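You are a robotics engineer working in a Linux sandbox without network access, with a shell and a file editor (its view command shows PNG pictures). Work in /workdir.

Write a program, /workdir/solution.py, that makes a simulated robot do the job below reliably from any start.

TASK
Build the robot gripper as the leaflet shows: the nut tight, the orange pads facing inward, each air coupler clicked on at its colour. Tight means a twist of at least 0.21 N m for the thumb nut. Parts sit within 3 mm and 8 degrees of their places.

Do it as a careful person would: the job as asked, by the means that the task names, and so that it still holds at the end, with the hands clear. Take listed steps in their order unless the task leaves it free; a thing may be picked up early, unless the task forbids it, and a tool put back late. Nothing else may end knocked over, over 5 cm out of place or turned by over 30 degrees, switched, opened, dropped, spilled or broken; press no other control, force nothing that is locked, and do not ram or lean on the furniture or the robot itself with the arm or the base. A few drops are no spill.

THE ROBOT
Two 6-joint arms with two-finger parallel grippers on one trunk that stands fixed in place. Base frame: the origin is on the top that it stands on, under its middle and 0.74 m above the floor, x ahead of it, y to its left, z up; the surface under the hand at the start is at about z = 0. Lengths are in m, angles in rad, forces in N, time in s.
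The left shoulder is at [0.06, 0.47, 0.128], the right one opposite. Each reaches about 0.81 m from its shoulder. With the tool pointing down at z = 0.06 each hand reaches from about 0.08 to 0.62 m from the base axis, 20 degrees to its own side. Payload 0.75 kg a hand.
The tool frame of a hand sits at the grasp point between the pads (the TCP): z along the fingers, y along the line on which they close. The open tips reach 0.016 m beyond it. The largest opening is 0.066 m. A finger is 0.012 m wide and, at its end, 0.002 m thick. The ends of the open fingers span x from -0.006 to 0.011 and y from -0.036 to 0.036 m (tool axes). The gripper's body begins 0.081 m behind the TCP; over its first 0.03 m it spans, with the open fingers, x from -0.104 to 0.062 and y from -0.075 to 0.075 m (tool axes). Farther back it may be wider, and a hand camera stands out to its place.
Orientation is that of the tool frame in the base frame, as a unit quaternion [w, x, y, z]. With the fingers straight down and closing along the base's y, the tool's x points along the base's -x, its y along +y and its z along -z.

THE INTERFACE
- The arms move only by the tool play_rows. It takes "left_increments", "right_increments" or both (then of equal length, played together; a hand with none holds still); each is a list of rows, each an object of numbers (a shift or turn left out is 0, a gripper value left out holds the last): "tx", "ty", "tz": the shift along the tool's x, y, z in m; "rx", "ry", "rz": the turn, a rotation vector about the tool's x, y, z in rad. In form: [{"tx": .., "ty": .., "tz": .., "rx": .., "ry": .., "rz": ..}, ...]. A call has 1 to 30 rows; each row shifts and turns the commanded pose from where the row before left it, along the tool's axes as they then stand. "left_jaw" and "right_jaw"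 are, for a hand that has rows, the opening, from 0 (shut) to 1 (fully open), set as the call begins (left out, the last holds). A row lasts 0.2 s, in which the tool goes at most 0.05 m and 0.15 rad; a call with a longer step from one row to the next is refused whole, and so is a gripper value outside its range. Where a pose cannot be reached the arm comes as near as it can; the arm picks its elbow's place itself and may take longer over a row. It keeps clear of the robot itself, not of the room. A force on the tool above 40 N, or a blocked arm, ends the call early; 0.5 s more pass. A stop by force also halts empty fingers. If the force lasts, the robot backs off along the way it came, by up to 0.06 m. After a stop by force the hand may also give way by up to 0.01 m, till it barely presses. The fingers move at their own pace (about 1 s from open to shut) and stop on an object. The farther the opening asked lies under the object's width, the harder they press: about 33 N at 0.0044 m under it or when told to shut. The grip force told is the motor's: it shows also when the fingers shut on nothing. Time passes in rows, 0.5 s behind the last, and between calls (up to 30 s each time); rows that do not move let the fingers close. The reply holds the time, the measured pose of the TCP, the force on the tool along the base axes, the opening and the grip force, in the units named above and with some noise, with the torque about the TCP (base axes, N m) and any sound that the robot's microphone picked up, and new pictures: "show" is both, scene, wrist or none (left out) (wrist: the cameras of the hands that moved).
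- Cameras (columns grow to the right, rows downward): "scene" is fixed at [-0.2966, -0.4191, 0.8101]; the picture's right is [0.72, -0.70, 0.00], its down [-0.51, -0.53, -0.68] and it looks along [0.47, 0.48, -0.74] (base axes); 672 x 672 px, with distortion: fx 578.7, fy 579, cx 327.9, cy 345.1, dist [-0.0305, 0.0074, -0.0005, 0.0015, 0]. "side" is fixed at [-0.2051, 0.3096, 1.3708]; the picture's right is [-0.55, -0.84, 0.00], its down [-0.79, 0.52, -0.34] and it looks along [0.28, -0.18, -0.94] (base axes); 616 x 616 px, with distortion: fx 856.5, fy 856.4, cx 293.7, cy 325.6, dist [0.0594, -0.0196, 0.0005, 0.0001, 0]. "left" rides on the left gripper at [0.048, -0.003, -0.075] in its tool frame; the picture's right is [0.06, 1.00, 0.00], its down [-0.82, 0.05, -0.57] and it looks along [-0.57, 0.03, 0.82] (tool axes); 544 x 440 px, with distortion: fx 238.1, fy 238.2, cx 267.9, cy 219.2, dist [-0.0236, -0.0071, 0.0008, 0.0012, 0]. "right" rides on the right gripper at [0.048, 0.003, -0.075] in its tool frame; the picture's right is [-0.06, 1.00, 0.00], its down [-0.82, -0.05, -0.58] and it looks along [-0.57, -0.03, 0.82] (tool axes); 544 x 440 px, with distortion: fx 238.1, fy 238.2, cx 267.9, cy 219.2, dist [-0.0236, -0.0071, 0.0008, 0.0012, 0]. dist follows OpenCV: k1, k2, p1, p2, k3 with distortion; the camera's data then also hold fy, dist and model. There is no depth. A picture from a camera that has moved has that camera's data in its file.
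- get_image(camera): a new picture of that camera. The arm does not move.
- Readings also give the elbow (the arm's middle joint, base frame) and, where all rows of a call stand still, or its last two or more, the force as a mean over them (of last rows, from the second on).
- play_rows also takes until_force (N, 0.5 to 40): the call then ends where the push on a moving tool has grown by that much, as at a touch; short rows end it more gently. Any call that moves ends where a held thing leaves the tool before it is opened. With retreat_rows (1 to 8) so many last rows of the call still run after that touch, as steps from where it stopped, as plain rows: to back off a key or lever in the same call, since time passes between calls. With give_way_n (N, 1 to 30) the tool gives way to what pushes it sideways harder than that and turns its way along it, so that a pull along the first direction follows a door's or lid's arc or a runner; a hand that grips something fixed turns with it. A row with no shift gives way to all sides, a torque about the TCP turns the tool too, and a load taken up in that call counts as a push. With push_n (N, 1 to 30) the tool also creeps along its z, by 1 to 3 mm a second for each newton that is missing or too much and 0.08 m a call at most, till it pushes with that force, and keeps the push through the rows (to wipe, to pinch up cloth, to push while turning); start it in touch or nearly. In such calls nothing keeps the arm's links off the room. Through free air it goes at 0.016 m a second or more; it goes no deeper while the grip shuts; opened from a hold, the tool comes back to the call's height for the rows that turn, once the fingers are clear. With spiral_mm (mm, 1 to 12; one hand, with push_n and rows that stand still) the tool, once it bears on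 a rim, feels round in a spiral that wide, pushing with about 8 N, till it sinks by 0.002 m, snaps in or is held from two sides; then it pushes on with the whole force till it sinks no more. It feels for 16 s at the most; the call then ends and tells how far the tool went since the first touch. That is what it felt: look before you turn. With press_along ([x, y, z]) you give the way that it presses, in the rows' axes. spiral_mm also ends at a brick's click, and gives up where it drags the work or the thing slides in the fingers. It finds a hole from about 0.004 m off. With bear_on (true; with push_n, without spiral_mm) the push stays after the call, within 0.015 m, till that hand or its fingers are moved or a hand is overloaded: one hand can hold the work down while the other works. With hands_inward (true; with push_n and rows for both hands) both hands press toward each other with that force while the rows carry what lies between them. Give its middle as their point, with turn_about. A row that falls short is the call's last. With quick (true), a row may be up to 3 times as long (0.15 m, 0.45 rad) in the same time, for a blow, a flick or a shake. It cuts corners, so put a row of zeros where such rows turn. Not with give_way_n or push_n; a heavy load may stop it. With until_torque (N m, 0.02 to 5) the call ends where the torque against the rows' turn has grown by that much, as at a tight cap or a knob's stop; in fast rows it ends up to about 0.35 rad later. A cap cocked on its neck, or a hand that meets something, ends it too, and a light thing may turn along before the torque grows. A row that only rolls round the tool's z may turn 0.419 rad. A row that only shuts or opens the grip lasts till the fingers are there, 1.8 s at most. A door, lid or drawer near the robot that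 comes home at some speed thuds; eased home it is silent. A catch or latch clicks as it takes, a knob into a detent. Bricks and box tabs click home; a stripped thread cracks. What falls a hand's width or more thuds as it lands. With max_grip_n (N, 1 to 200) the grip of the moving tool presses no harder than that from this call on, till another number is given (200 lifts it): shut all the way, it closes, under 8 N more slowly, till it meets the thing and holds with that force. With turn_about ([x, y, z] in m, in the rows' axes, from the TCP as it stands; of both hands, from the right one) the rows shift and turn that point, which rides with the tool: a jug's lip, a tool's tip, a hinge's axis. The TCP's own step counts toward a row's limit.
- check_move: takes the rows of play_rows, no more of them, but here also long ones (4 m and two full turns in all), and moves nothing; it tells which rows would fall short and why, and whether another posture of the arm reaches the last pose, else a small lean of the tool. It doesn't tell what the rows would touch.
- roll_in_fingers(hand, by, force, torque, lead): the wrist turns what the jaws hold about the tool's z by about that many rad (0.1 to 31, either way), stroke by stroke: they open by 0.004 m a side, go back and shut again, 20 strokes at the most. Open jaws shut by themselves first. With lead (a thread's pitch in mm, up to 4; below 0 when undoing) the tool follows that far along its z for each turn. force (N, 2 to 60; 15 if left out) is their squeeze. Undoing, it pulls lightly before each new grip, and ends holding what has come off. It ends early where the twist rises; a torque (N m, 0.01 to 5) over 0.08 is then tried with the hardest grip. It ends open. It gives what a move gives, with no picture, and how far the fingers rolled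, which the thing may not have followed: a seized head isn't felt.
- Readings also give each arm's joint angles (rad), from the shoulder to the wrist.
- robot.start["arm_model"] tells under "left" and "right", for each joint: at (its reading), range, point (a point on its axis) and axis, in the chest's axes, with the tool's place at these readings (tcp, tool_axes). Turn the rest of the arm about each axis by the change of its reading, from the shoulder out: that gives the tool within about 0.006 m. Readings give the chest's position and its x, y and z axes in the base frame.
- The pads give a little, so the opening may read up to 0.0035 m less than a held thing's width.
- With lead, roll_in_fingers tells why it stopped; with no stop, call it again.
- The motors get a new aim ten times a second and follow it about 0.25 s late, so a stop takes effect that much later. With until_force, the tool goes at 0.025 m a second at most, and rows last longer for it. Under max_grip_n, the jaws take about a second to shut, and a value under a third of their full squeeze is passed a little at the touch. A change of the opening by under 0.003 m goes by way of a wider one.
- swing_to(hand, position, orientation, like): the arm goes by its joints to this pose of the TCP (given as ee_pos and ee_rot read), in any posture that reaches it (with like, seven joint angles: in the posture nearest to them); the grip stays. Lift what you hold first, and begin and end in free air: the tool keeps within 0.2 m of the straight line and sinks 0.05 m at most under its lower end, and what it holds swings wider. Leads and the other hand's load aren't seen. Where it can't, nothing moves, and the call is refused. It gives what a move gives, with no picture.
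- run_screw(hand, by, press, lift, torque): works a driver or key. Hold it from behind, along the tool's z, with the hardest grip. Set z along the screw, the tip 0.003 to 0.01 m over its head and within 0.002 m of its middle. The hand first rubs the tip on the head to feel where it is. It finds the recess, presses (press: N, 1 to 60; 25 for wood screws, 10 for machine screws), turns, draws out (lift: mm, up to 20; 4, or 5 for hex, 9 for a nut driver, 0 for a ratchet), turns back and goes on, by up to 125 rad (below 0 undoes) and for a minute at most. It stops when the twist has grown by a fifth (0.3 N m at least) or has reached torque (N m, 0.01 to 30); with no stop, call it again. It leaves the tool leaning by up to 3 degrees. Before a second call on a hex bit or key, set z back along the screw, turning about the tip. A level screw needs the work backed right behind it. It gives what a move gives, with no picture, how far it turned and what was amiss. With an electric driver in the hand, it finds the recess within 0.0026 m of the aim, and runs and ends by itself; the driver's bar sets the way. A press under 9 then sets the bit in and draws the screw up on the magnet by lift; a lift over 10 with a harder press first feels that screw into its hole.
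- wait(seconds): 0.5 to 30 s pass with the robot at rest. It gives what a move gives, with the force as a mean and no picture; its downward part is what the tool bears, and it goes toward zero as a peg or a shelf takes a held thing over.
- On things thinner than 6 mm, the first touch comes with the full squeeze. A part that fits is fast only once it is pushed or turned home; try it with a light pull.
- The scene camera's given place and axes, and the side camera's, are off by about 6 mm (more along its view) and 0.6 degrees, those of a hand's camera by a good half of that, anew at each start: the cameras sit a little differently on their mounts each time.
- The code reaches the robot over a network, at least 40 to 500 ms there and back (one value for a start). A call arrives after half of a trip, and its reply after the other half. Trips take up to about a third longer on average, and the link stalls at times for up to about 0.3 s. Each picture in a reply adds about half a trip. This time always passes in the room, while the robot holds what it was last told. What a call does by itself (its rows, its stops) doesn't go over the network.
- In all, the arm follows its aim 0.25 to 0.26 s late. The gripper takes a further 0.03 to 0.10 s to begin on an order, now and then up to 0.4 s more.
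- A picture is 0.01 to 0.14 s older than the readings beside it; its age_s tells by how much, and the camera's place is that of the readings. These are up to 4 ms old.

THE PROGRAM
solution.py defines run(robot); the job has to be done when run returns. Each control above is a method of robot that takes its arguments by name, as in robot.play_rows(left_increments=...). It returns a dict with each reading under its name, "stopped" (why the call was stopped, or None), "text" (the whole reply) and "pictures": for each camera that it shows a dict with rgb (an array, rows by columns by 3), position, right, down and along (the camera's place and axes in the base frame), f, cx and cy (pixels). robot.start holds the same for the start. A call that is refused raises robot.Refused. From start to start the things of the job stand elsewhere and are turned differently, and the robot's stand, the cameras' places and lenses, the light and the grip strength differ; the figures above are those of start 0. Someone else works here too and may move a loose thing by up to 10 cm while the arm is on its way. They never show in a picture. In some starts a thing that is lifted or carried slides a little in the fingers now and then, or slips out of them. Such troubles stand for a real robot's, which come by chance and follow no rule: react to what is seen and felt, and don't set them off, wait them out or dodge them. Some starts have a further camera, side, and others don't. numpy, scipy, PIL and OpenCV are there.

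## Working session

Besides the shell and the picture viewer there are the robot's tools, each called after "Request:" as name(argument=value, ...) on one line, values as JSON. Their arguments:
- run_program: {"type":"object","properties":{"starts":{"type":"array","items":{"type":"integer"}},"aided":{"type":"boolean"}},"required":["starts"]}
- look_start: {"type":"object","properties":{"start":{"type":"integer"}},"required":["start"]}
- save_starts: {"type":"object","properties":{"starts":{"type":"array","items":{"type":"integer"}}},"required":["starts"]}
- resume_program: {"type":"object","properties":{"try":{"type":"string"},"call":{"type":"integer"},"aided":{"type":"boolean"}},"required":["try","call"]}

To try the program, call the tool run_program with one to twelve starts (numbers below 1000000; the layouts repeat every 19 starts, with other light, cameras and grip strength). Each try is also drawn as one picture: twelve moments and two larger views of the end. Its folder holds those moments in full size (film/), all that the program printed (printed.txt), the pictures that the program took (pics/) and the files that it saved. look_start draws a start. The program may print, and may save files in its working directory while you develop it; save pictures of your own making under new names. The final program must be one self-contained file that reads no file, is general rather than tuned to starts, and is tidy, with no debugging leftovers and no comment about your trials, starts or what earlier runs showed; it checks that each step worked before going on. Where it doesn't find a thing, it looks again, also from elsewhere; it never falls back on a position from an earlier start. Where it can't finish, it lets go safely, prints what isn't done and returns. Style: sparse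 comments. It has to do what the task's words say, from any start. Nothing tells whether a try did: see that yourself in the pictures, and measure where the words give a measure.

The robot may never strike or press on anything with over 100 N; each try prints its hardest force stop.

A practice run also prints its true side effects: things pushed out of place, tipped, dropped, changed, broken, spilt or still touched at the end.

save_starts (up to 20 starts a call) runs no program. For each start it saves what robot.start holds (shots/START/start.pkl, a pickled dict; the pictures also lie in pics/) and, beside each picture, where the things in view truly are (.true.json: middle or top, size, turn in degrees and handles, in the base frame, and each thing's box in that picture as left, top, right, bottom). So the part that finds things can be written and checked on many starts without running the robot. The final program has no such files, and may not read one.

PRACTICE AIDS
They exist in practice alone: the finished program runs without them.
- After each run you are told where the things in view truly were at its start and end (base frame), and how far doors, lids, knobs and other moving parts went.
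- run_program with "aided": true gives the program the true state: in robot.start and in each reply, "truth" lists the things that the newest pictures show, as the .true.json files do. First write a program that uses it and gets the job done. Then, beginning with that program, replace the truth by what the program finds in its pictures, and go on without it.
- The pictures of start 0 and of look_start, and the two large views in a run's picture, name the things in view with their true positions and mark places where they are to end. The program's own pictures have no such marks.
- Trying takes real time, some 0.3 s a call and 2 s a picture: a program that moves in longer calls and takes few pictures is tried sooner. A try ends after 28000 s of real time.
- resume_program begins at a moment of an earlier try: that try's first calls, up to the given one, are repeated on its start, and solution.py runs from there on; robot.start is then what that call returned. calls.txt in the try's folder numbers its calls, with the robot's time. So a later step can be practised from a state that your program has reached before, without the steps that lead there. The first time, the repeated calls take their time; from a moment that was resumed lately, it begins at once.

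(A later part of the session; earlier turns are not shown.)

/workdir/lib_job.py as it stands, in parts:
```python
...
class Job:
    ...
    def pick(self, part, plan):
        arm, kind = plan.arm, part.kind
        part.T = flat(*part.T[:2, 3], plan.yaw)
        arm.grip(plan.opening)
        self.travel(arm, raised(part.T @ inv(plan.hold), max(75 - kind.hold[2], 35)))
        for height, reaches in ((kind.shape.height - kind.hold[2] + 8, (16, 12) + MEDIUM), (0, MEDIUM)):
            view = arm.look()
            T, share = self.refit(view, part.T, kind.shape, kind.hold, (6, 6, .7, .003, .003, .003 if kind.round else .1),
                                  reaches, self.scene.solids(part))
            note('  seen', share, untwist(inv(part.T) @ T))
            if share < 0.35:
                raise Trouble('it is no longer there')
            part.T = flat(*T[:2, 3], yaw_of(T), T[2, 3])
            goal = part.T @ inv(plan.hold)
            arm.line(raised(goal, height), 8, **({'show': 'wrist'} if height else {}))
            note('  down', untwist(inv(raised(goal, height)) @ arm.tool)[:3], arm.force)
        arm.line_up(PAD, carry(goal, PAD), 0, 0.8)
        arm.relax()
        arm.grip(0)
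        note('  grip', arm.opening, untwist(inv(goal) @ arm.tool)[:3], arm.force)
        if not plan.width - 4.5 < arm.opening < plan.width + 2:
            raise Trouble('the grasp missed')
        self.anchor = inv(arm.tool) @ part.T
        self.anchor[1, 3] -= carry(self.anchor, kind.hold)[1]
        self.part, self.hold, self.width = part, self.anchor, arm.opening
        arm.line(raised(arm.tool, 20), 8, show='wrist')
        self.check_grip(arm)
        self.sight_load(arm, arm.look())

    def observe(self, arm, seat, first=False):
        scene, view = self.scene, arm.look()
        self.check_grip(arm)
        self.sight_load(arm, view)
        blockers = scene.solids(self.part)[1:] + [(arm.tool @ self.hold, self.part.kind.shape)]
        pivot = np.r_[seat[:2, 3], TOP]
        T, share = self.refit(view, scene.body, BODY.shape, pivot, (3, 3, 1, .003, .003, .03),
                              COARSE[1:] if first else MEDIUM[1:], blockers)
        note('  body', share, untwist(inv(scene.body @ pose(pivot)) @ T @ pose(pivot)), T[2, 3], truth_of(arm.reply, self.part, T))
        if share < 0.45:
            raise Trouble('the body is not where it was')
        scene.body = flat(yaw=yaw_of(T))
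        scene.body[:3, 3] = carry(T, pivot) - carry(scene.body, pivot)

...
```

Request:
run_program(starts=[0,1,2,4,5,6,7,8,10,11,12,15], aided=true)

```text
start 0: the program ran to its end; ended at 779 s after 497 calls; force stops 0; side effects: none; picture: runs/010_start0/film.png
truly, at the start (base frame, m): gripper body middle [0.146, -0.003, 0.038], turned 127.0 degrees; piston middle [0.471, 0.27, 0.014], turned 48.0 degrees; bronze ring middle [0.292, 0.404, 0.007], turned 103.0 degrees; jaw slide middle [0.297, -0.081, 0.013], turned 131.0 degrees; gripper finger middle [0.38, 0.114, 0.026], turned -41.0 degrees; jaw slide middle [0.272, 0.259, 0.013], turned 38.0 degrees; gripper finger middle [0.296, -0.276, 0.026], turned -144.0 degrees; jaw slide middle [0.366, -0.067, 0.013], turned 179.0 degrees; gripper finger middle [0.209, -0.245, 0.026], turned -82.0 degrees; round cover middle [0.059, 0.137, 0.005], turned 64.0 degrees; jaw sensor middle [0.324, -0.231, 0.021], turned -15.0 degrees; thumb nut middle [0.339, -0.016, 0.009], turned 171.0 degrees; blue air coupler middle [0.286, -0.234, 0.014], turned 113.0 degrees; red air coupler middle [0.388, -0.281, 0.014], turned -67.0 degrees; gripper leaflet middle [0.557, -0.035, 0.133], turned -100.0 degrees; parts bin middle [0.585, -0.52, 0.063], turned -90.0 degrees
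truly, at the end (base frame, m): gripper body middle [0.135, 0.007, 0.038], turned 116.0 degrees; piston middle [0.135, 0.007, 0.036], turned -172.0 degrees; jaw slide middle [0.138, 0.042, 0.051], turned 86.0 degrees; gripper finger middle [0.169, -0.017, 0.076], turned -35.0 degrees; jaw slide middle [0.165, -0.014, 0.051], turned -35.0 degrees; gripper finger middle [0.296, -0.276, 0.026], turned -144.0 degrees; jaw slide middle [0.373, -0.047, 0.013], turned -176.0 degrees; gripper finger middle [0.209, -0.245, 0.026], turned -82.0 degrees; round cover middle [0.135, 0.007, 0.055], turned -54.0 degrees; jaw sensor middle [0.324, -0.231, 0.021], turned -15.0 degrees; thumb nut middle [0.339, -0.016, 0.009], turned 171.0 degrees; blue air coupler middle [0.286, -0.234, 0.014], turned 113.0 degrees; red air coupler middle [0.388, -0.281, 0.014], turned -67.0 degrees; carton of springs middle [0.54, 0.75, 0.388], turned -88.0 degrees; carton of clamps middle [0.54, 0.68, 0.055], turned -90.0 degrees; parts bin middle [0.585, -0.52, 0.063], turned -90.0 degrees
real s 2467

start 1: the program ran to its end; ended at 1251 s after 690 calls; force stops 0; side effects: none; picture: runs/010_start1/film.png
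truly, at the start (base frame, m): gripper body middle [0.294, 0.003, 0.038], turned -89.0 degrees; piston middle [0.505, 0.33, 0.014], turned -111.0 degrees; bronze ring middle [0.176, 0.06, 0.007], turned 107.0 degrees; jaw slide middle [0.339, 0.101, 0.013], turned 163.0 degrees; gripper finger middle [0.319, -0.093, 0.026], turned -121.0 degrees; jaw slide middle [0.38, 0.307, 0.013], turned 21.0 degrees; gripper finger middle [0.408, -0.293, 0.026], turned 120.0 degrees; jaw slide middle [0.193, 0.324, 0.013], turned 60.0 degrees; gripper finger middle [0.191, -0.263, 0.026], turned 87.0 degrees; round cover middle [0.292, 0.195, 0.005], turned 148.0 degrees; jaw sensor middle [0.264, -0.171, 0.021], turned -35.0 degrees; thumb nut middle [0.282, 0.379, 0.009], turned -138.0 degrees; blue air coupler middle [0.395, -0.181, 0.014], turned 149.0 degrees; red air coupler middle [0.291, -0.357, 0.014], turned 160.0 degrees; gripper leaflet middle [0.565, 0.039, 0.133], turned -93.0 degrees
truly, at the end (base frame, m): gripper body middle [0.297, -0.022, 0.038], turned -79.0 degrees; jaw slide middle [0.275, 0.007, 0.053], turned 131.0 degrees; gripper finger middle [0.297, 0.107, 0.011], turned 135.0 degrees; jaw slide middle [0.333, -0.016, 0.051], turned 11.0 degrees; gripper finger middle [0.338, -0.015, 0.076], turned 11.0 degrees; jaw slide middle [0.193, 0.324, 0.013], turned 60.0 degrees; gripper finger middle [0.283, -0.062, 0.064], turned -109.0 degrees; round cover middle [0.297, -0.022, 0.061], turned -153.0 degrees; jaw sensor middle [0.251, -0.032, 0.051], turned -113.0 degrees; thumb nut middle [0.283, 0.39, 0.014], turned -162.0 degrees; blue air coupler middle [0.312, 0.022, 0.064], turned 31.0 degrees; red air coupler middle [0.328, -0.058, 0.064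], turned -123.0 degrees; parts bin middle [0.635, -0.47, 0.063], turned -90.0 degrees
real s 3721

start 2: the program ran to its end; ended at 977 s after 572 calls; force stops 0; side effects: none; picture: runs/010_start2/film.png
truly, at the start (base frame, m): gripper body middle [0.14, 0.052, 0.038], turned 19.0 degrees; piston middle [0.111, -0.088, 0.014], turned -66.0 degrees; bronze ring middle [0.324, 0.096, 0.007], turned 105.0 degrees; jaw slide middle [0.262, -0.106, 0.013], turned -31.0 degrees; gripper finger middle [0.216, -0.229, 0.026], turned -20.0 degrees; jaw slide middle [0.372, 0.039, 0.013], turned 111.0 degrees; gripper finger middle [0.249, -0.179, 0.026], turned -136.0 degrees; jaw slide middle [0.291, 0.164, 0.013], turned -146.0 degrees; gripper finger middle [0.363, -0.013, 0.026], turned -45.0 degrees; round cover middle [0.389, 0.408, 0.005], turned 34.0 degrees; jaw sensor middle [0.378, -0.246, 0.021], turned -5.0 degrees; thumb nut middle [0.51, 0.284, 0.009], turned -49.0 degrees; blue air coupler middle [0.203, -0.168, 0.014], turned 73.0 degrees; red air coupler middle [0.308, -0.295, 0.014], turned -103.0 degrees; gripper leaflet middle [0.528, -0.007, 0.133], turned -90.0 degrees
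truly, at the end (base frame, m): gripper body middle [0.143, 0.045, 0.038], turned 20.0 degrees; piston middle [0.143, 0.045, 0.036], turned -150.0 degrees; bronze ring middle [0.143, 0.045, 0.043], turned -9.0 degrees; jaw slide middle [0.179, 0.039, 0.051], turned -10.0 degrees; gripper finger middle [0.117, 0.013, 0.076], turned -130.0 degrees; jaw slide middle [0.131, 0.079, 0.051], turned 110.0 degrees; gripper finger middle [0.184, 0.038, 0.076], turned -10.0 degrees; jaw slide middle [0.12, 0.017, 0.051], turned -130.0 degrees; gripper finger middle [0.129, 0.084, 0.076], turned 110.0 degrees; round cover middle [0.143, 0.045, 0.055], turned 49.0 degrees; jaw sensor middle [0.159, 0.001, 0.051], turned 30.0 degrees; thumb nut middle [0.143, 0.045, 0.074], turned 11.0 degrees; blue air coupler middle [0.097, 0.053, 0.064], turned 58.0 degrees; red air coupler middle [0.173, 0.081, 0.064], turned 90.0 degrees; carton of springs middle [0.54, 0.75, 0.388], turned -88.0 degrees; carton of clamps middle [0.54, 0.68, 0.055], turned -90.0 degrees
real s 2977

start 4: the program ran to its end; ended at 918 s after 471 calls; force stops 0; side effects: none; picture: runs/010_start4/film.png
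truly, at the start (base frame, m): gripper body middle [0.16, 0.063, 0.038], turned -72.0 degrees; piston middle [0.308, 0.213, 0.014], turned 109.0 degrees; bronze ring middle [0.071, -0.129, 0.007], turned 23.0 degrees; jaw slide middle [0.306, 0.037, 0.013], turned -159.0 degrees; gripper finger middle [0.301, -0.033, 0.026], turned 99.0 degrees; jaw slide middle [0.311, 0.087, 0.013], turned -16.0 degrees; gripper finger middle [0.344, -0.028, 0.026], turned 175.0 degrees; jaw slide middle [0.216, 0.248, 0.013], turned -161.0 degrees; gripper finger middle [0.269, -0.118, 0.026], turned 90.0 degrees; round cover middle [0.275, 0.381, 0.005], turned -57.0 degrees; jaw sensor middle [0.335, -0.116, 0.021], turned 134.0 degrees; thumb nut middle [0.218, 0.189, 0.009], turned -82.0 degrees; blue air coupler middle [0.263, -0.195, 0.014], turned -1.0 degrees; red air coupler middle [0.167, -0.228, 0.014], turned 130.0 degrees; gripper leaflet middle [0.479, -0.048, 0.133], turned -91.0 degrees
truly, at the end (base frame, m): gripper body middle [0.157, 0.073, 0.038], turned -97.0 degrees; jaw slide middle [0.136, 0.045, 0.051], turned -126.0 degrees; gripper finger middle [0.132, 0.041, 0.076], turned -126.0 degrees; jaw slide middle [0.143, 0.108, 0.051], turned 113.0 degrees; gripper finger middle [0.198, 0.069, 0.076], turned -7.0 degrees; jaw slide middle [0.193, 0.069, 0.051], turned -7.0 degrees; gripper finger middle [0.256, -0.044, 0.011], turned 99.0 degrees; round cover middle [0.157, 0.074, 0.055], turned -66.0 degrees; jaw sensor middle [0.11, 0.079, 0.051], turned 73.0 degrees; thumb nut middle [0.157, 0.073, 0.068], turned 154.0 degrees; blue air coupler middle [0.263, -0.195, 0.014], turned -1.0 degrees; red air coupler middle [0.167, -0.228, 0.014], turned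 130.0 degrees; parts bin middle [0.585, -0.47, 0.063], turned -90.0 degrees; carton of clamps middle [0.54, 0.73, 0.055], turned -90.0 degrees; carton of springs middle [0.54, 0.8, 0.388], turned -88.0 degrees
real s 2842

start 5: the program ran to its end; ended at 1096 s after 460 calls; force stops 0; side effects: none; picture: runs/010_start5/film.png
truly, at the start (base frame, m): gripper body middle [0.203, 0.058, 0.038], turned 97.0 degrees; piston middle [0.37, -0.037, 0.014], turned -172.0 degrees; bronze ring middle [0.425, 0.366, 0.007], turned -145.0 degrees; jaw slide middle [0.189, 0.224, 0.013], turned 20.0 degrees; gripper finger middle [0.226, -0.132, 0.026], turned 178.0 degrees; jaw slide middle [0.301, 0.323, 0.013], turned -153.0 degrees; gripper finger middle [0.295, -0.069, 0.026], turned -141.0 degrees; jaw slide middle [0.362, 0.189, 0.013], turned 120.0 degrees; gripper finger middle [0.077, -0.127, 0.026], turned -117.0 degrees; round cover middle [0.086, 0.339, 0.005], turned 110.0 degrees; jaw sensor middle [0.169, -0.035, 0.021], turned -34.0 degrees; thumb nut middle [0.253, 0.241, 0.009], turned 94.0 degrees; blue air coupler middle [0.293, -0.245, 0.014], turned -155.0 degrees; red air coupler middle [0.051, -0.206, 0.014], turned 146.0 degrees; gripper leaflet middle [0.57, -0.008, 0.133], turned -99.0 degrees
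truly, at the end (base frame, m): gripper body middle [0.19, 0.07, 0.038], turned 86.0 degrees; piston middle [0.19, 0.069, 0.036], turned -83.0 degrees; bronze ring middle [0.425, 0.366, 0.007], turned -145.0 degrees; jaw slide middle [0.21, 0.099, 0.051], turned 55.0 degrees; gripper finger middle [0.209, 0.032, 0.076], turned -64.0 degrees; jaw slide middle [0.154, 0.072, 0.051], turned 176.0 degrees; gripper finger middle [0.149, 0.072, 0.076], turned 177.0 degrees; jaw slide middle [0.207, 0.037, 0.051], turned -64.0 degrees; gripper finger middle [0.213, 0.103, 0.076], turned 56.0 degrees; round cover middle [0.009, 0.403, 0.005], turned 110.0 degrees; jaw sensor middle [0.237, 0.066, 0.051], turned 77.0 degrees; thumb nut middle [0.19, 0.07, 0.069], turned -102.0 degrees; blue air coupler middle [0.164, 0.031, 0.064], turned -141.0 degrees; red air coupler middle [0.17, 0.112, 0.064], turned 37.0 degrees; parts bin middle [0.585, -0.47, 0.063], turned -90.0 degrees; carton of clamps middle [0.54, 0.73, 0.055], turned -90.0 degrees
real s 2989

start 6: the program ran to its end; ended at 1022 s after 488 calls; force stops 0; side effects: none; picture: runs/010_start6/film.png
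truly, at the start (base frame, m): gripper body middle [0.311, 0.03, 0.038], turned 97.0 degrees; piston middle [0.173, 0.151, 0.014], turned 171.0 degrees; bronze ring middle [0.132, 0.065, 0.007], turned -153.0 degrees; jaw slide middle [0.438, 0.367, 0.013], turned 104.0 degrees; gripper finger middle [0.253, -0.274, 0.026], turned -178.0 degrees; jaw slide middle [0.417, 0.059, 0.013], turned -178.0 degrees; gripper finger middle [0.341, -0.098, 0.026], turned -10.0 degrees; jaw slide middle [0.199, -0.089, 0.013], turned 125.0 degrees; gripper finger middle [0.114, -0.257, 0.026], turned 55.0 degrees; round cover middle [0.313, 0.238, 0.005], turned 6.0 degrees; jaw sensor middle [0.399, -0.186, 0.021], turned 133.0 degrees; thumb nut middle [0.378, 0.318, 0.009], turned -105.0 degrees; blue air coupler middle [0.194, -0.263, 0.014], turned 93.0 degrees; red air coupler middle [0.309, -0.254, 0.014], turned -135.0 degrees; gripper leaflet middle [0.595, -0.01, 0.133], turned -81.0 degrees
truly, at the end (base frame, m): gripper body middle [0.311, 0.024, 0.038], turned 78.0 degrees; jaw slide middle [0.335, 0.051, 0.051], turned 48.0 degrees; gripper finger middle [0.324, -0.015, 0.076], turned -71.0 degrees; jaw slide middle [0.275, 0.031, 0.051], turned 169.0 degrees; gripper finger middle [0.27, 0.032, 0.076], turned 169.0 degrees; jaw slide middle [0.323, -0.011, 0.051], turned -71.0 degrees; gripper finger middle [0.339, 0.055, 0.076], turned 48.0 degrees; round cover middle [0.31, 0.024, 0.055], turned 132.0 degrees; jaw sensor middle [0.356, 0.014, 0.051], turned -91.0 degrees; thumb nut middle [0.311, 0.024, 0.068], turned 36.0 degrees; blue air coupler middle [0.194, -0.263, 0.014], turned 93.0 degrees; red air coupler middle [0.309, -0.254, 0.014], turned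 -135.0 degrees; parts bin middle [0.635, -0.47, 0.063], turned -90.0 degrees; carton of clamps middle [0.59, 0.73, 0.055], turned -90.0 degrees
real s 2891

start 7: the program ran to its end; ended at 909 s after 558 calls; force stops 0; side effects: none; picture: runs/010_start7/film.png
truly, at the start (base frame, m): gripper body middle [0.246, -0.042, 0.038], turned -106.0 degrees; piston middle [0.172, 0.083, 0.014], turned 32.0 degrees; bronze ring middle [0.282, 0.198, 0.007], turned -87.0 degrees; jaw slide middle [0.079, -0.055, 0.013], turned -171.0 degrees; gripper finger middle [0.251, -0.329, 0.026], turned -165.0 degrees; jaw slide middle [0.101, 0.351, 0.013], turned 6.0 degrees; gripper finger middle [0.253, -0.175, 0.026], turned -126.0 degrees; jaw slide middle [0.046, 0.187, 0.013], turned -135.0 degrees; gripper finger middle [0.341, -0.322, 0.026], turned -99.0 degrees; round cover middle [0.329, 0.39, 0.005], turned 51.0 degrees; jaw sensor middle [0.144, -0.107, 0.021], turned -82.0 degrees; thumb nut middle [0.255, 0.105, 0.009], turned 81.0 degrees; blue air coupler middle [0.198, -0.174, 0.014], turned 137.0 degrees; red air coupler middle [0.364, -0.243, 0.014], turned 129.0 degrees; gripper leaflet middle [0.456, 0.019, 0.133], turned -88.0 degrees; parts bin middle [0.535, -0.47, 0.063], turned -90.0 degrees
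truly, at the end (base frame, m): gripper body middle [0.247, -0.046, 0.038], turned -108.0 degrees; bronze ring middle [0.208, 0.17, 0.007], turned -90.0 degrees; jaw slide middle [0.22, -0.071, 0.051], turned -138.0 degrees; gripper finger middle [0.216, -0.074, 0.076], turned -137.0 degrees; jaw slide middle [0.239, -0.01, 0.051], turned 102.0 degrees; gripper finger middle [0.238, -0.006, 0.076], turned 102.0 degrees; jaw slide middle [0.281, -0.057, 0.051], turned -18.0 degrees; gripper finger middle [0.286, -0.058, 0.076], turned -18.0 degrees; round cover middle [0.248, -0.046, 0.055], turned 24.0 degrees; jaw sensor middle [0.202, -0.031, 0.051], turned -78.0 degrees; thumb nut middle [0.297, 0.079, 0.009], turned 44.0 degrees; blue air coupler middle [0.282, -0.015, 0.064], turned -116.0 degrees; red air coupler middle [0.257, -0.092, 0.064], turned 142.0 degrees; parts bin middle [0.535, -0.47, 0.063], turned -90.0 degrees; carton of clamps middle [0.49, 0.73, 0.055], turned -90.0 degrees; carton of springs middle [0.49, 0.8, 0.388], turned -88.0 degrees
real s 2782

start 8: the program ran to its end; ended at 942 s after 513 calls; force stops 0; side effects: none; picture: runs/010_start8/film.png
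truly, at the start (base frame, m): gripper body middle [0.176, -0.09, 0.038], turned -130.0 degrees; piston middle [0.25, 0.086, 0.014], turned 168.0 degrees; bronze ring middle [0.202, 0.215, 0.007], turned 109.0 degrees; jaw slide middle [0.298, 0.014, 0.013], turned 48.0 degrees; gripper finger middle [0.086, 0.057, 0.026], turned -23.0 degrees; jaw slide middle [0.368, 0.319, 0.013], turned -37.0 degrees; gripper finger middle [0.308, -0.077, 0.026], turned 50.0 degrees; jaw slide middle [0.229, 0.417, 0.013], turned 136.0 degrees; gripper finger middle [0.327, 0.144, 0.026], turned 120.0 degrees; round cover middle [0.339, 0.219, 0.005], turned -120.0 degrees; jaw sensor middle [0.316, -0.123, 0.021], turned 46.0 degrees; thumb nut middle [0.186, 0.146, 0.009], turned 9.0 degrees; blue air coupler middle [0.163, -0.216, 0.014], turned -19.0 degrees; red air coupler middle [0.283, -0.282, 0.014], turned -113.0 degrees; gripper leaflet middle [0.565, 0.002, 0.133], turned -92.0 degrees; parts bin middle [0.585, -0.52, 0.063], turned -90.0 degrees
truly, at the end (base frame, m): gripper body middle [0.176, -0.09, 0.038], turned -130.0 degrees; bronze ring middle [0.277, 0.164, 0.007], turned 110.0 degrees; jaw slide middle [0.141, -0.102, 0.051], turned -160.0 degrees; gripper finger middle [0.208, -0.116, 0.076], turned -40.0 degrees; jaw slide middle [0.182, -0.055, 0.051], turned 80.0 degrees; gripper finger middle [0.137, -0.104, 0.076], turned -160.0 degrees; jaw slide middle [0.204, -0.114, 0.051], turned -40.0 degrees; gripper finger middle [0.183, -0.05, 0.076], turned 80.0 degrees; round cover middle [0.175, -0.091, 0.055], turned 140.0 degrees; jaw sensor middle [0.14, -0.06, 0.051], turned -79.0 degrees; thumb nut middle [0.182, 0.146, 0.009], turned 10.0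 degrees; blue air coupler middle [0.22, -0.074, 0.064], turned 89.0 degrees; red air coupler middle [0.168, -0.136, 0.064], turned 6.0 degrees; carton of clamps middle [0.54, 0.68, 0.055], turned -90.0 degrees; parts bin middle [0.585, -0.52, 0.063], turned -90.0 degrees
real s 2487

start 10: the program ran to its end; ended at 968 s after 549 calls; force stops 0; side effects: none; picture: runs/010_start10/film.png
truly, at the start (base frame, m): gripper body middle [0.359, -0.003, 0.038], turned 80.0 degrees; piston middle [0.187, -0.057, 0.014], turned -150.0 degrees; bronze ring middle [0.272, 0.274, 0.007], turned 173.0 degrees; jaw slide middle [0.285, 0.147, 0.013], turned -55.0 degrees; gripper finger middle [0.143, -0.337, 0.026], turned -18.0 degrees; jaw slide middle [0.244, 0.004, 0.013], turned -15.0 degrees; gripper finger middle [0.203, -0.201, 0.026], turned 124.0 degrees; jaw slide middle [0.462, 0.364, 0.013], turned -154.0 degrees; gripper finger middle [0.176, 0.014, 0.026], turned -152.0 degrees; round cover middle [0.342, 0.354, 0.005], turned 159.0 degrees; jaw sensor middle [0.292, -0.141, 0.021], turned -29.0 degrees; thumb nut middle [0.427, 0.22, 0.009], turned 165.0 degrees; blue air coupler middle [0.315, -0.223, 0.014], turned 114.0 degrees; red air coupler middle [0.296, -0.266, 0.014], turned -18.0 degrees; gripper leaflet middle [0.595, -0.076, 0.133], turned -104.0 degrees
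truly, at the end (base frame, m): gripper body middle [0.363, -0.003, 0.038], turned 80.0 degrees; jaw slide middle [0.327, 0.003, 0.051], turned 170.0 degrees; gripper finger middle [0.378, -0.042, 0.076], turned -70.0 degrees; jaw slide middle [0.376, -0.037, 0.051], turned -70.0 degrees; gripper finger middle [0.322, 0.004, 0.076], turned 170.0 degrees; jaw slide middle [0.386, 0.025, 0.051], turned 50.0 degrees; gripper finger middle [0.39, 0.029, 0.076], turned 50.0 degrees; round cover middle [0.364, -0.004, 0.055], turned -125.0 degrees; jaw sensor middle [0.409, -0.012, 0.051], turned 171.0 degrees; thumb nut middle [0.419, 0.218, 0.009], turned 174.0 degrees; blue air coupler middle [0.333, -0.039, 0.064], turned 94.0 degrees; red air coupler middle [0.347, 0.041, 0.064], turned -133.0 degrees; parts bin middle [0.635, -0.47, 0.063], turned -90.0 degrees
real s 2958

start 11: the program ran to its end; ended at 1090 s after 494 calls; force stops 0; side effects: none; picture: runs/010_start11/film.png
truly, at the start (base frame, m): gripper body middle [0.183, -0.026, 0.038], turned 140.0 degrees; piston middle [0.336, -0.09, 0.014], turned -148.0 degrees; bronze ring middle [0.354, 0.448, 0.007], turned 50.0 degrees; jaw slide middle [0.255, 0.172, 0.013], turned -57.0 degrees; gripper finger middle [0.393, -0.296, 0.026], turned -43.0 degrees; jaw slide middle [0.404, -0.014, 0.013], turned -168.0 degrees; gripper finger middle [0.334, -0.238, 0.026], turned -41.0 degrees; jaw slide middle [0.129, 0.291, 0.013], turned 114.0 degrees; gripper finger middle [0.325, 0.104, 0.026], turned 91.0 degrees; round cover middle [0.264, 0.347, 0.005], turned -157.0 degrees; jaw sensor middle [0.247, -0.358, 0.021], turned 10.0 degrees; thumb nut middle [0.276, 0.105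, 0.009], turned -155.0 degrees; blue air coupler middle [0.096, -0.153, 0.014], turned 171.0 degrees; red air coupler middle [0.222, -0.25, 0.014], turned -35.0 degrees; gripper leaflet middle [0.569, 0.041, 0.133], turned -97.0 degrees
truly, at the end (base frame, m): gripper body middle [0.186, -0.034, 0.038], turned 129.0 degrees; jaw slide middle [0.22, -0.047, 0.051], turned -21.0 degrees; gripper finger middle [0.179, 0.008, 0.076], turned 99.0 degrees; jaw slide middle [0.18, 0.002, 0.051], turned 99.0 degrees; gripper finger middle [0.225, -0.048, 0.076], turned -21.0 degrees; jaw slide middle [0.157, -0.057, 0.051], turned -141.0 degrees; gripper finger middle [0.153, -0.06, 0.076], turned -141.0 degrees; round cover middle [0.186, -0.034, 0.055], turned -141.0 degrees; jaw sensor middle [0.222, -0.004, 0.051], turned 160.0 degrees; thumb nut middle [0.186, -0.034, 0.068], turned -60.0 degrees; blue air coupler middle [0.096, -0.153, 0.014], turned 171.0 degrees; red air coupler middle [0.222, -0.25, 0.014], turned -35.0 degrees; parts bin middle [0.585, -0.47, 0.063], turned -90.0 degrees; carton of clamps middle [0.54, 0.73, 0.055], turned -90.0 degrees; carton of springs middle [0.54, 0.8, 0.388], turned -88.0 degrees
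real s 3176

start 12: the program ran to its end; ended at 824 s after 440 calls; force stops 0; side effects: none; picture: runs/010_start12/film.png
truly, at the start (base frame, m): gripper body middle [0.355, -0.067, 0.038], turned 179.0 degrees; piston middle [0.362, 0.033, 0.014], turned 10.0 degrees; bronze ring middle [0.577, 0.257, 0.007], turned 3.0 degrees; jaw slide middle [0.201, -0.005, 0.013], turned 95.0 degrees; gripper finger middle [0.185, -0.169, 0.026], turned 135.0 degrees; jaw slide middle [0.264, 0.252, 0.013], turned -114.0 degrees; gripper finger middle [0.216, -0.353, 0.026], turned 110.0 degrees; jaw slide middle [0.195, 0.173, 0.013], turned 137.0 degrees; gripper finger middle [0.172, -0.237, 0.026], turned -147.0 degrees; round cover middle [0.409, 0.231, 0.005], turned 54.0 degrees; jaw sensor middle [0.408, -0.352, 0.021], turned 48.0 degrees; thumb nut middle [0.312, 0.148, 0.009], turned 76.0 degrees; blue air coupler middle [0.152, -0.062, 0.014], turned -137.0 degrees; red air coupler middle [0.267, -0.197, 0.014], turned -146.0 degrees; gripper leaflet middle [0.597, -0.163, 0.133], turned -95.0 degrees
truly, at the end (base frame, m): gripper body middle [0.342, -0.076, 0.038], turned 164.0 degrees; jaw slide middle [0.316, -0.05, 0.051], turned 134.0 degrees; gripper finger middle [0.313, -0.046, 0.076], turned 134.0 degrees; jaw slide middle [0.377, -0.067, 0.051], turned 15.0 degrees; gripper finger middle [0.33, -0.117, 0.064], turned -106.0 degrees; jaw slide middle [0.195, 0.173, 0.013], turned 137.0 degrees; gripper finger middle [0.382, -0.066, 0.076], turned 15.0 degrees; round cover middle [0.342, -0.076, 0.055], turned -130.0 degrees; jaw sensor middle [0.354, -0.031, 0.051], turned -117.0 degrees; thumb nut middle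 [0.342, -0.076, 0.073], turned -67.0 degrees; blue air coupler middle [0.375, -0.11, 0.064], turned -25.0 degrees; red air coupler middle [0.296, -0.088, 0.064], turned -144.0 degrees; carton of springs middle [0.59, 0.75, 0.388], turned -88.0 degrees; carton of clamps middle [0.59, 0.68, 0.055], turned -90.0 degrees; parts bin middle [0.635, -0.52, 0.063], turned -90.0 degrees
real s 2503

start 15: the program ran to its end; ended at 1163 s after 661 calls; force stops 0; side effects: none; picture: runs/010_start15/film.png
truly, at the start (base frame, m): gripper body middle [0.239, -0.101, 0.038], turned -91.0 degrees; piston middle [0.301, 0.172, 0.014], turned -114.0 degrees; bronze ring middle [0.433, 0.227, 0.007], turned 155.0 degrees; jaw slide middle [0.251, 0.061, 0.013], turned -171.0 degrees; gripper finger middle [0.209, -0.252, 0.026], turned 72.0 degrees; jaw slide middle [0.391, 0.309, 0.013], turned 163.0 degrees; gripper finger middle [0.256, -0.234, 0.026], turned -176.0 degrees; jaw slide middle [0.23, 0.163, 0.013], turned 157.0 degrees; gripper finger middle [0.34, -0.087, 0.026], turned -114.0 degrees; round cover middle [0.255, 0.334, 0.005], turned -86.0 degrees; jaw sensor middle [0.339, 0.063, 0.021], turned 87.0 degrees; thumb nut middle [0.355, 0.236, 0.009], turned 7.0 degrees; blue air coupler middle [0.376, -0.382, 0.014], turned -105.0 degrees; red air coupler middle [0.284, -0.39, 0.014], turned 149.0 degrees; gripper leaflet middle [0.567, -0.111, 0.133], turned -98.0 degrees; parts bin middle [0.585, -0.52, 0.063], turned -90.0 degrees
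truly, at the end (base frame, m): gripper body middle [0.236, -0.106, 0.038], turned -115.0 degrees; bronze ring middle [0.404, 0.3, 0.018], turned 31.0 degrees; gripper finger middle [0.207, -0.126, 0.065], turned -143.0 degrees; jaw slide middle [0.412, 0.299, 0.013], turned 165.0 degrees; gripper finger middle [0.273, -0.123, 0.076], turned -24.0 degrees; jaw slide middle [0.23, 0.163, 0.013], turned 157.0 degrees; gripper finger middle [0.232, -0.065, 0.064], turned 95.0 degrees; round cover middle [0.237, -0.106, 0.055], turned -126.0 degrees; jaw sensor middle [0.193, -0.087, 0.051], turned 53.0 degrees; thumb nut middle [0.236, -0.106, 0.068], turned -145.0 degrees; blue air coupler middle [0.274, -0.079, 0.064], turned 57.0 degrees; red air coupler middle [0.24, -0.153, 0.064], turned -165.0 degrees; carton of springs middle [0.54, 0.75, 0.388], turned -88.0 degrees; carton of clamps middle [0.54, 0.68, 0.055], turned -90.0 degrees; parts bin middle [0.585, -0.52, 0.063], turned -90.0 degrees
real s 3474
```

```bash
cd /workdir; for s in 0 1 2 4 5 6 7 8 10 11 12 15; do echo "== $s"; awk '/PART/{p=$3" "$4} /TROUBLE|SLID|TOPPLED|Error/{ $0=substr($0,1,110); print}' runs/010_start$s/notes.txt | sed 's/TROUBLE //; s/gripper //; s/ air coupler/cpl/; s/it is no longer there/gone/; s/the body is not where it was/nobody/; s/TOPPLED.*name.: /TOPPLED/' | cut -c1-60 | tr '\n' ';' | tr -s ' '; echo; done
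```

```text
== 0
70 SLID;110 SLID;133 SLID;169 SLID;173 SLID;204 SLID;206 SLID;223 jaw slide nobody;244 SLID;249 SLID;261 jaw slide nobody;282 SLID;304 jaw slide nobody;340 thumb nut gone;348 thumb nut gone;356 thumb nut gone;394 finger gone;402 finger gone;410 finger gone;415 finger gone;423 finger gone;431 finger gone;436 redcpl gone;444 redcpl gone;452 redcpl gone;457 bluecpl gone;465 bluecpl gone;473 bluecpl gone;478 jaw sensor gone;486 jaw sensor gone;494 jaw sensor gone;
== 1
103 SLID;137 SLID;205 jaw slide it does not go in;228 SLID;229 SLID;263 jaw slide nobody;285 SLID;290 SLID;318 jaw slide it does not go in;333 SLID;336 SLID;410 SLID;469 SLID;470 thumb nut it slipped out;475 TOPPLED'jaw slide', 'centre': [0.276, 0.007, 0.054], 'si;475 TOPPLED'round cover', 'centre': [0.297, -0.023, 0.06], ';483 SLID;484 thumb nut it slipped out;489 TOPPLED'jaw slide', 'centre': [0.276, 0.007, 0.054], 'si;489 TOPPLED'round cover', 'centre': [0.297, -0.023, 0.06], ';489 TOPPLED'thumb nut', 'centre': [0.283, 0.39, 0.014], 'siz;670 SLID;671 SLID;
== 2
106 SLID;145 bronze ring it does not go in;166 SLID;200 SLID;208 jaw slide out of reach;232 SLID;245 SLID;301 SLID;394 SLID;397 SLID;
== 4
96 bronze ring gone;133 SLID;136 SLID;174 SLID;176 SLID;200 SLID;293 finger nobody;334 finger gone;381 finger the arm was stopped;387 TOPPLED'finger', 'centre': [0.256, -0.044, 0.011], 'size;390 redcpl gone;395 TOPPLED'finger', 'centre': [0.256, -0.044, 0.011], 'size;398 redcpl gone;403 TOPPLED'finger', 'centre': [0.256, -0.044, 0.011], 'size;406 redcpl gone;412 bluecpl gone;417 TOPPLED'finger', 'centre': [0.256, -0.044, 0.011], 'size;421 bluecpl gone;426 TOPPLED'finger', 'centre': [0.256, -0.044, 0.011], 'size;430 bluecpl gone;444 SLID;
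== 5
109 bronze ring gone;118 bronze ring gone;126 bronze ring gone;136 SLID;162 SLID;193 SLID;215 round cover gone;222 round cover swing_to was refused: it found no way there;;228 round cover swing_to was refused: it found no way there;;282 finger nobody;
== 6
103 bronze ring it slipped out;119 SLID;140 SLID;172 SLID;208 SLID;323 finger nobody;396 SLID;413 redcpl gone;422 redcpl gone;431 redcpl gone;436 bluecpl gone;444 bluecpl gone;452 bluecpl gone;467 SLID;
== 7
107 SLID;139 bronze ring it does not go in;153 bronze ring gone;166 SLID;208 bronze ring it does not go in;225 SLID;251 SLID;294 SLID;294 jaw slide out of reach;372 thumb nut the arm was stopped;378 TOPPLED'thumb nut', 'centre': [0.297, 0.079, 0.009], 'si;
== 8
101 bronze ring gone;115 SLID;115 bronze ring out of reach;132 SLID;132 bronze ring out of reach;149 SLID;184 SLID;223 SLID;278 SLID;278 thumb nut out of reach;296 SLID;296 thumb nut out of reach;313 SLID;313 thumb nut out of reach;501 SLID;502 SLID;
== 10
72 SLID;105 SLID;152 bronze ring it does not go in;169 SLID;228 SLID;231 SLID;256 SLID;291 SLID;339 SLID;339 thumb nut out of reach;357 SLID;357 thumb nut out of reach;374 SLID;374 thumb nut out of reach;
== 11
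100 SLID;119 bronze ring nobody;138 SLID;181 SLID;213 SLID;216 SLID;249 SLID;252 SLID;425 redcpl gone;434 redcpl gone;443 redcpl gone;449 bluecpl gone;457 bluecpl gone;465 bluecpl gone;483 SLID;484 SLID;
== 12
136 SLID;175 SLID;180 SLID;278 finger nobody;423 SLID;424 SLID;
== 15
102 bronze ring swing_to was refused: it found no way there;;125 SLID;164 bronze ring it does not go in;167 letting go swing_to was refused: it found no way there; ;170 TOPPLED'bronze ring', 'centre': [0.268, 0.505, 0.258], ';170 TOPPLED'bronze ring', 'centre': [0.267, 0.505, 0.258], ';186 SLID;228 jaw slide the grasp missed;252 jaw slide the grasp missed;276 jaw slide the grasp missed;297 jaw slide the grasp missed;321 jaw slide the grasp missed;345 jaw slide the grasp missed;444 finger nobody;595 SLID;597 jaw sensor swing_to was refused: it found no way there; ;606 TOPPLED'finger', 'centre': [0.207, -0.126, 0.065], 'size;623 SLID;
```

```bash
cd /workdir; grep -v SURVEY runs/010_start0/notes.txt | cut -c1-200 | sed -n '20,100p'
```

```text
54 calibrate 8 0.31 [-0.24  0.06 -0.38 -1.08  0.01 -1.81] [ 0.91  0.34 -0.38 -0.86 -2.82 -3.9 ]
56 sight left 0.73 [-0.05 -0.35 -0.23] [-0.22 -0.19  0.08]
56 calibrate 9 0.32 [-0.17  0.01 -0.29 -1.1  -0.05 -1.67] [ 0.96  0.32 -0.35 -0.85 -2.82 -3.95]
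58 sight left 0.67 [ 0.2   0.09 -0.01] [-0.04  0.02  0.1 ]
58 calibrate 10 0.31 [-0.16  0.01 -0.28 -1.1  -0.06 -1.68] [ 0.97  0.32 -0.36 -0.85 -2.82 -3.95]
60 sight left 0.71 [0.02 0.02 0.11] [-0.22 -0.23  0.2 ]
60 calibrate 11 0.32 [-0.09  0.02 -0.29 -1.09 -0.01 -1.54] [ 1.04  0.31 -0.34 -0.85 -2.82 -3.97]
62 sight left 0.74 [-0.21  0.08 -0.02] [ 0.   -0.05  0.16]
62 calibrate 12 0.33 [-0.09 -0.   -0.27 -1.08 -0.02 -1.55] [ 1.06  0.31 -0.34 -0.85 -2.82 -3.97]
62 CAL [-0.0525, -0.0003, -0.1595, -0.631, -0.0127, -0.903, 0.4447, 0.3441, -0.2351, 0.5344, 0.616, 0.2045, 0.614, 0.1815, -0.1988, -0.4932, -1.6398, -2.3125, -1.2305, -0.1709, -1.1305, -0.3508, 0.188
62 PART piston ('left', np.float64(3.7), array([ 0.,  0., -1.])) 89.20
65   seen 0.80 [-2.7  -3.03  0.03 -0.   -0.   -0.  ]
66   down [-0.85 -0.47  1.04] [ 0.4 -0.1  0.5]
66   seen 0.63 [ 0.01 -0.14  1.02 -0.    0.   -0.  ]
67   down [-0.27 -0.69  0.39] [ 0.1 -0.3  1.1]
67   lined 0 [ 0.42  0.03 -0.66] -0.40
69   grip 16.70 [-0.72 -1.06  0.3 ] [-1.   0.  -0.2]
70   held 0.53 [ 0.4   0.22 -0.7 ] [-0.03  0.28  0.01] loose 0.64 [-1.55  0.07  2.56] [-0.33 14.46  0.05] true [-2.4  3.4  0.3] t0 16.70
70   SLID
73   held 0.49 [-0.23  0.04  0.8 ] [ 0.02 -0.09 -0.02] loose 0.53 [1.35 0.05 0.41] [  0.08 -12.22  -0.02] true [ 5.5 -2.3 -3.9] t14 16.70
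73   body 0.70 [ 0.01  0.2  -0.08  0.   -0.   -0.  ] -0.08 T(r 3.6 a 87 foot 80 yaw 181 tilt 14) B[146.  -3.  37.]
74  moved [-0.23 -0.47 59.59 -0.07  0.15  0.02]
74   held 0.48 [-0.21  0.07  0.73] [ 0.02 -0.08 -0.02] loose 0.57 [1.14 0.05 1.05] [  0.17 -11.6   -0.03] true [ 5.7 -2.3 -3.8] t14 16.70
74   body 0.72 [ 0.11 -0.03  0.09  0.   -0.    0.  ] 0.01 T(r 2.2 a 170 foot 79 yaw 181 tilt 14) B[146.  -3.  37.]
78   lined 4 [0.08 0.42 0.03] 0.22
78  hover [ 0.13 -0.43 57.72  0.67  0.51  0.5 ]
79  dip -5.51 [-0.92  0.43 47.99  1.81  0.73  0.46] [-0.4  0.2  0.7]
80  push [-0.65 -0.16 42.55 -0.11  0.   -0.08] [-0.2 -1.9  2.8] None
81  push [ 1.92 -0.4  36.54 -0.31  0.05  0.06] [-0.4  2.4  4.2] None
82  push [ 3.22 -0.08 29.66 -0.29 -0.31  0.41] [1.3 0.1 2.9] None
83  push [ 3.43 -0.08 21.45 -0.04 -0.36  0.19] [ 1.8 -0.4  1.5] None
84  push [ 3.62 -0.31 13.22 -0.36 -0.22  0.44] [2.4 0.  1.2] None
85  push [ 3.56  0.17  3.99  0.01 -0.18  0.26] [ 2.3 -0.1  1.2] None
86  push [ 3.88  0.35 -2.72  0.01 -0.27  0.6 ] [ 1.1 -0.8  2.8] None
87  more [ 4.02 -0.25 -3.21 -0.12 -0.31  0.4 ] [1.4 0.9 9.2] None
89  open [ 3.88  0.19 -2.92 -0.07 -0.26  0.45] 20.30
92  DONE 0.72 0.00 [0. 0. 0.] T(r 0.0 a 180 foot 22 yaw 163 tilt 0) B[146.  -5.  37.]
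92 PART bronze ring ('left', np.float64(3.0), array([ 0.,  0., -1.])) 135.60
96   seen 0.81 [-2.14 -1.35 -1.59 -0.    0.    0.  ]
97   down [0.82 0.28 0.36] [ 0.2 -1.3  0.8]
97   seen 0.67 [ 0.26 -0.31  1.14 -0.    0.   -0.  ]
98   down [-0.15 -0.32 -1.05] [0.9 0.2 0.4]
99   lined 1 [0.61 0.31 0.61] 0.96
101   grip 34.20 [ 1.36  0.21 -0.96] [ 0.7 -0.7 -0.3]
102   held 0.62 [ 1.18 -0.01 -1.99] [-0.06  0.3   0.  ] loose 0.70 [ 1.02  0.12 -2.75] [-0.23  3.98 -0.01] true [-2.3  1.2 -0.1] t0 34.20
105   held 0.35 [ 0.59  0.38 -0.72] [ 0.01  0.5  -0.02] loose 0.45 [ 0.67  0.05 -1.98] [-0.02  5.23 -0.  ] true [ 5.9  1.5 -2.1] t0 34.20
105   body 0.81 [ 0.3  -0.05  0.03 -0.   -0.    0.  ] 0.05 T(r 1.0 a 53 foot 88 yaw 261 tilt 0) B[146.  -5.  37.]
106   held 0.38 [ 0.32 -0.13 -0.89] [0.02 0.42 0.01] loose 0.47 [ 1.19 -0.13 -2.97] [-0.04  4.16  0.02] true [ 6.6  2.2 -2.1] t0 34.20
106   body 0.83 [ 0.01  0.01 -0.02  0.   -0.    0.  ] 0.03 T(r 0.0 a 180 foot 65 yaw 261 tilt 0) B[146.  -5.  37.]
107  moved [-0.13 -0.45 19.35 -0.02 -0.04  0.19]
107   held 0.43 [ 0.11  0.05 -0.56] [-0.02  0.39 -0.  ] loose 0.48 [ 1.74  0.25 -3.78] [ 0.39  4.87 -0.05] true [ 5.7  2.3 -1.7] t0 34.20
107   body 0.81 [-0.07 -0.04  0.25  0.    0.   -0.  ] 0.28 T(r 0.0 a 180 foot 56 yaw 261 tilt 0) B[146.  -5.  37.]
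108   lined 1 [-0.1   0.45  0.28] -0.84
108  hover [-0.42 -0.6  16.86  0.15 -0.12  0.18]
109  dip -2.05 [ 0.22 -0.62 11.65  0.52 -0.45  0.16] [0.1 4.1 3.7]
110   held 0.35 [ 0.26 -0.05 -0.78] [0.01 0.41 0.  ] loose 0.45 [ 1.16 -0.07 -2.9 ] [0.03 4.39 0.01] true [ 6.1  2.4 -1.7] t0 34.20
110   SLID
110   body 0.81 [ 0.01  0.11 -0.03  0.    0.    0.  ] 0.25 T(r 1.0 a 143 foot 62 yaw 261 tilt 0) B[146.  -5.  37.]
111  moved [-0.03  0.32 19.82  0.15  0.07 -0.08]
111   held 0.44 [0.04 0.15 0.04] [-0.01 -0.14  0.  ] loose 0.44 [ 0.76  0.14 -0.34] [-0.55 -6.17  0.01] true [4.8 2.4 0.5] t4 34.20
111   body 0.80 [ 0.2   0.17 -0.07  0.   -0.   -0.  ] 0.18 T(r 1.0 a 53 foot 54 yaw 261 tilt 4) B[146.  -5.  37.]
112   lined 1 [ 0.13  0.57 -0.3 ] -0.57
112  hover [-0.01 -0.3  17.13  0.37 -0.06  0.15]
113  dip -4.09 [-0.68  0.22  9.61  0.93 -0.37  0.04] [-0.7  2.3  2.2]
114  push [-1.   -1.13  9.35 -0.64  0.46  0.01] [-0.7 -2.8  3.3] None
116  open [-1.19 -1.55  9.56 -0.75  0.52  0.01] 40.10
119  DONE 0.79 0.00 [0. 0. 0.] T(r 0.0 a 180 foot 36 yaw 261 tilt 0) B[146.  -5.  37.]
119 PART jaw slide ('right', np.float64(0.5), array([ 0.,  0., -1.])) 67.50
123   seen 0.80 [-1.59 -7.04  0.07  0.    0.   -0.01]
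124   down [-0.21  0.46  0.5 ] [-0.2  0.4  1.2]
124   seen 0.64 [-0.05  0.5  -0.13 -0.   -0.    0.02]
125   down [ 0.13 -0.09  0.21] [1.1 0.2 0.4]
125   lined 0 [ 0.17 -0.07  0.12] -0.21
127   grip 11.20 [ 0.06 -0.01  0.31] [ 0.2  0.  -0.9]
128   held 0.63 [-0.34 -0.04 -0.12] [ 0.01  0.1  -0.17] loose 0.66 [ 0.42 -0.15 -2.64] [ 0.17 -9.93 -0.07] true [-1.8  7.6  0.3] t0 11.20
131   held 0.81 [-0.03 -0.06 -1.58] [ 0.02  0.23 -0.25] loose 0.83 [ 0.37 -0.03 -2.76] [ 0.12 -0.43 -0.37] true [0.3 4.4 0.3] t0 11.20
131   body 0.84 [-0.51 -0.11 -0.11 -0.   -0.   -0.  ] -0.12 T(r 37.5 a 62 foot 87 yaw 61 tilt 0) B[146.  -5.  37.]
132   held 0.76 [-0.43  0.23  0.36] [ 0.06  0.14 -0.07] loose 0.83 [ 1.47  0.18 -4.07] [ -0.29 -14.04   0.04] true [1.1 4.6 0.1] t0 11.20
132   body 0.84 [ 0.23  0.12  0.18 -0.   -0.    0.  ] 0.06 T(r 36.2 a 59 foot 62 yaw 60 tilt 0) B[146.  -5.  37.]
133  moved [-0.57 -0.79 19.16  0.02  0.15  0.42]
133   held 0.68 [-0.4   0.26  0.3 ] [-0.    0.32  0.12] loose 0.83 [ 1.45  0.22 -4.03] [ -0.31 -14.09  -0.07] true [ 0.5  4.5 -0.4] t0 11.20
```

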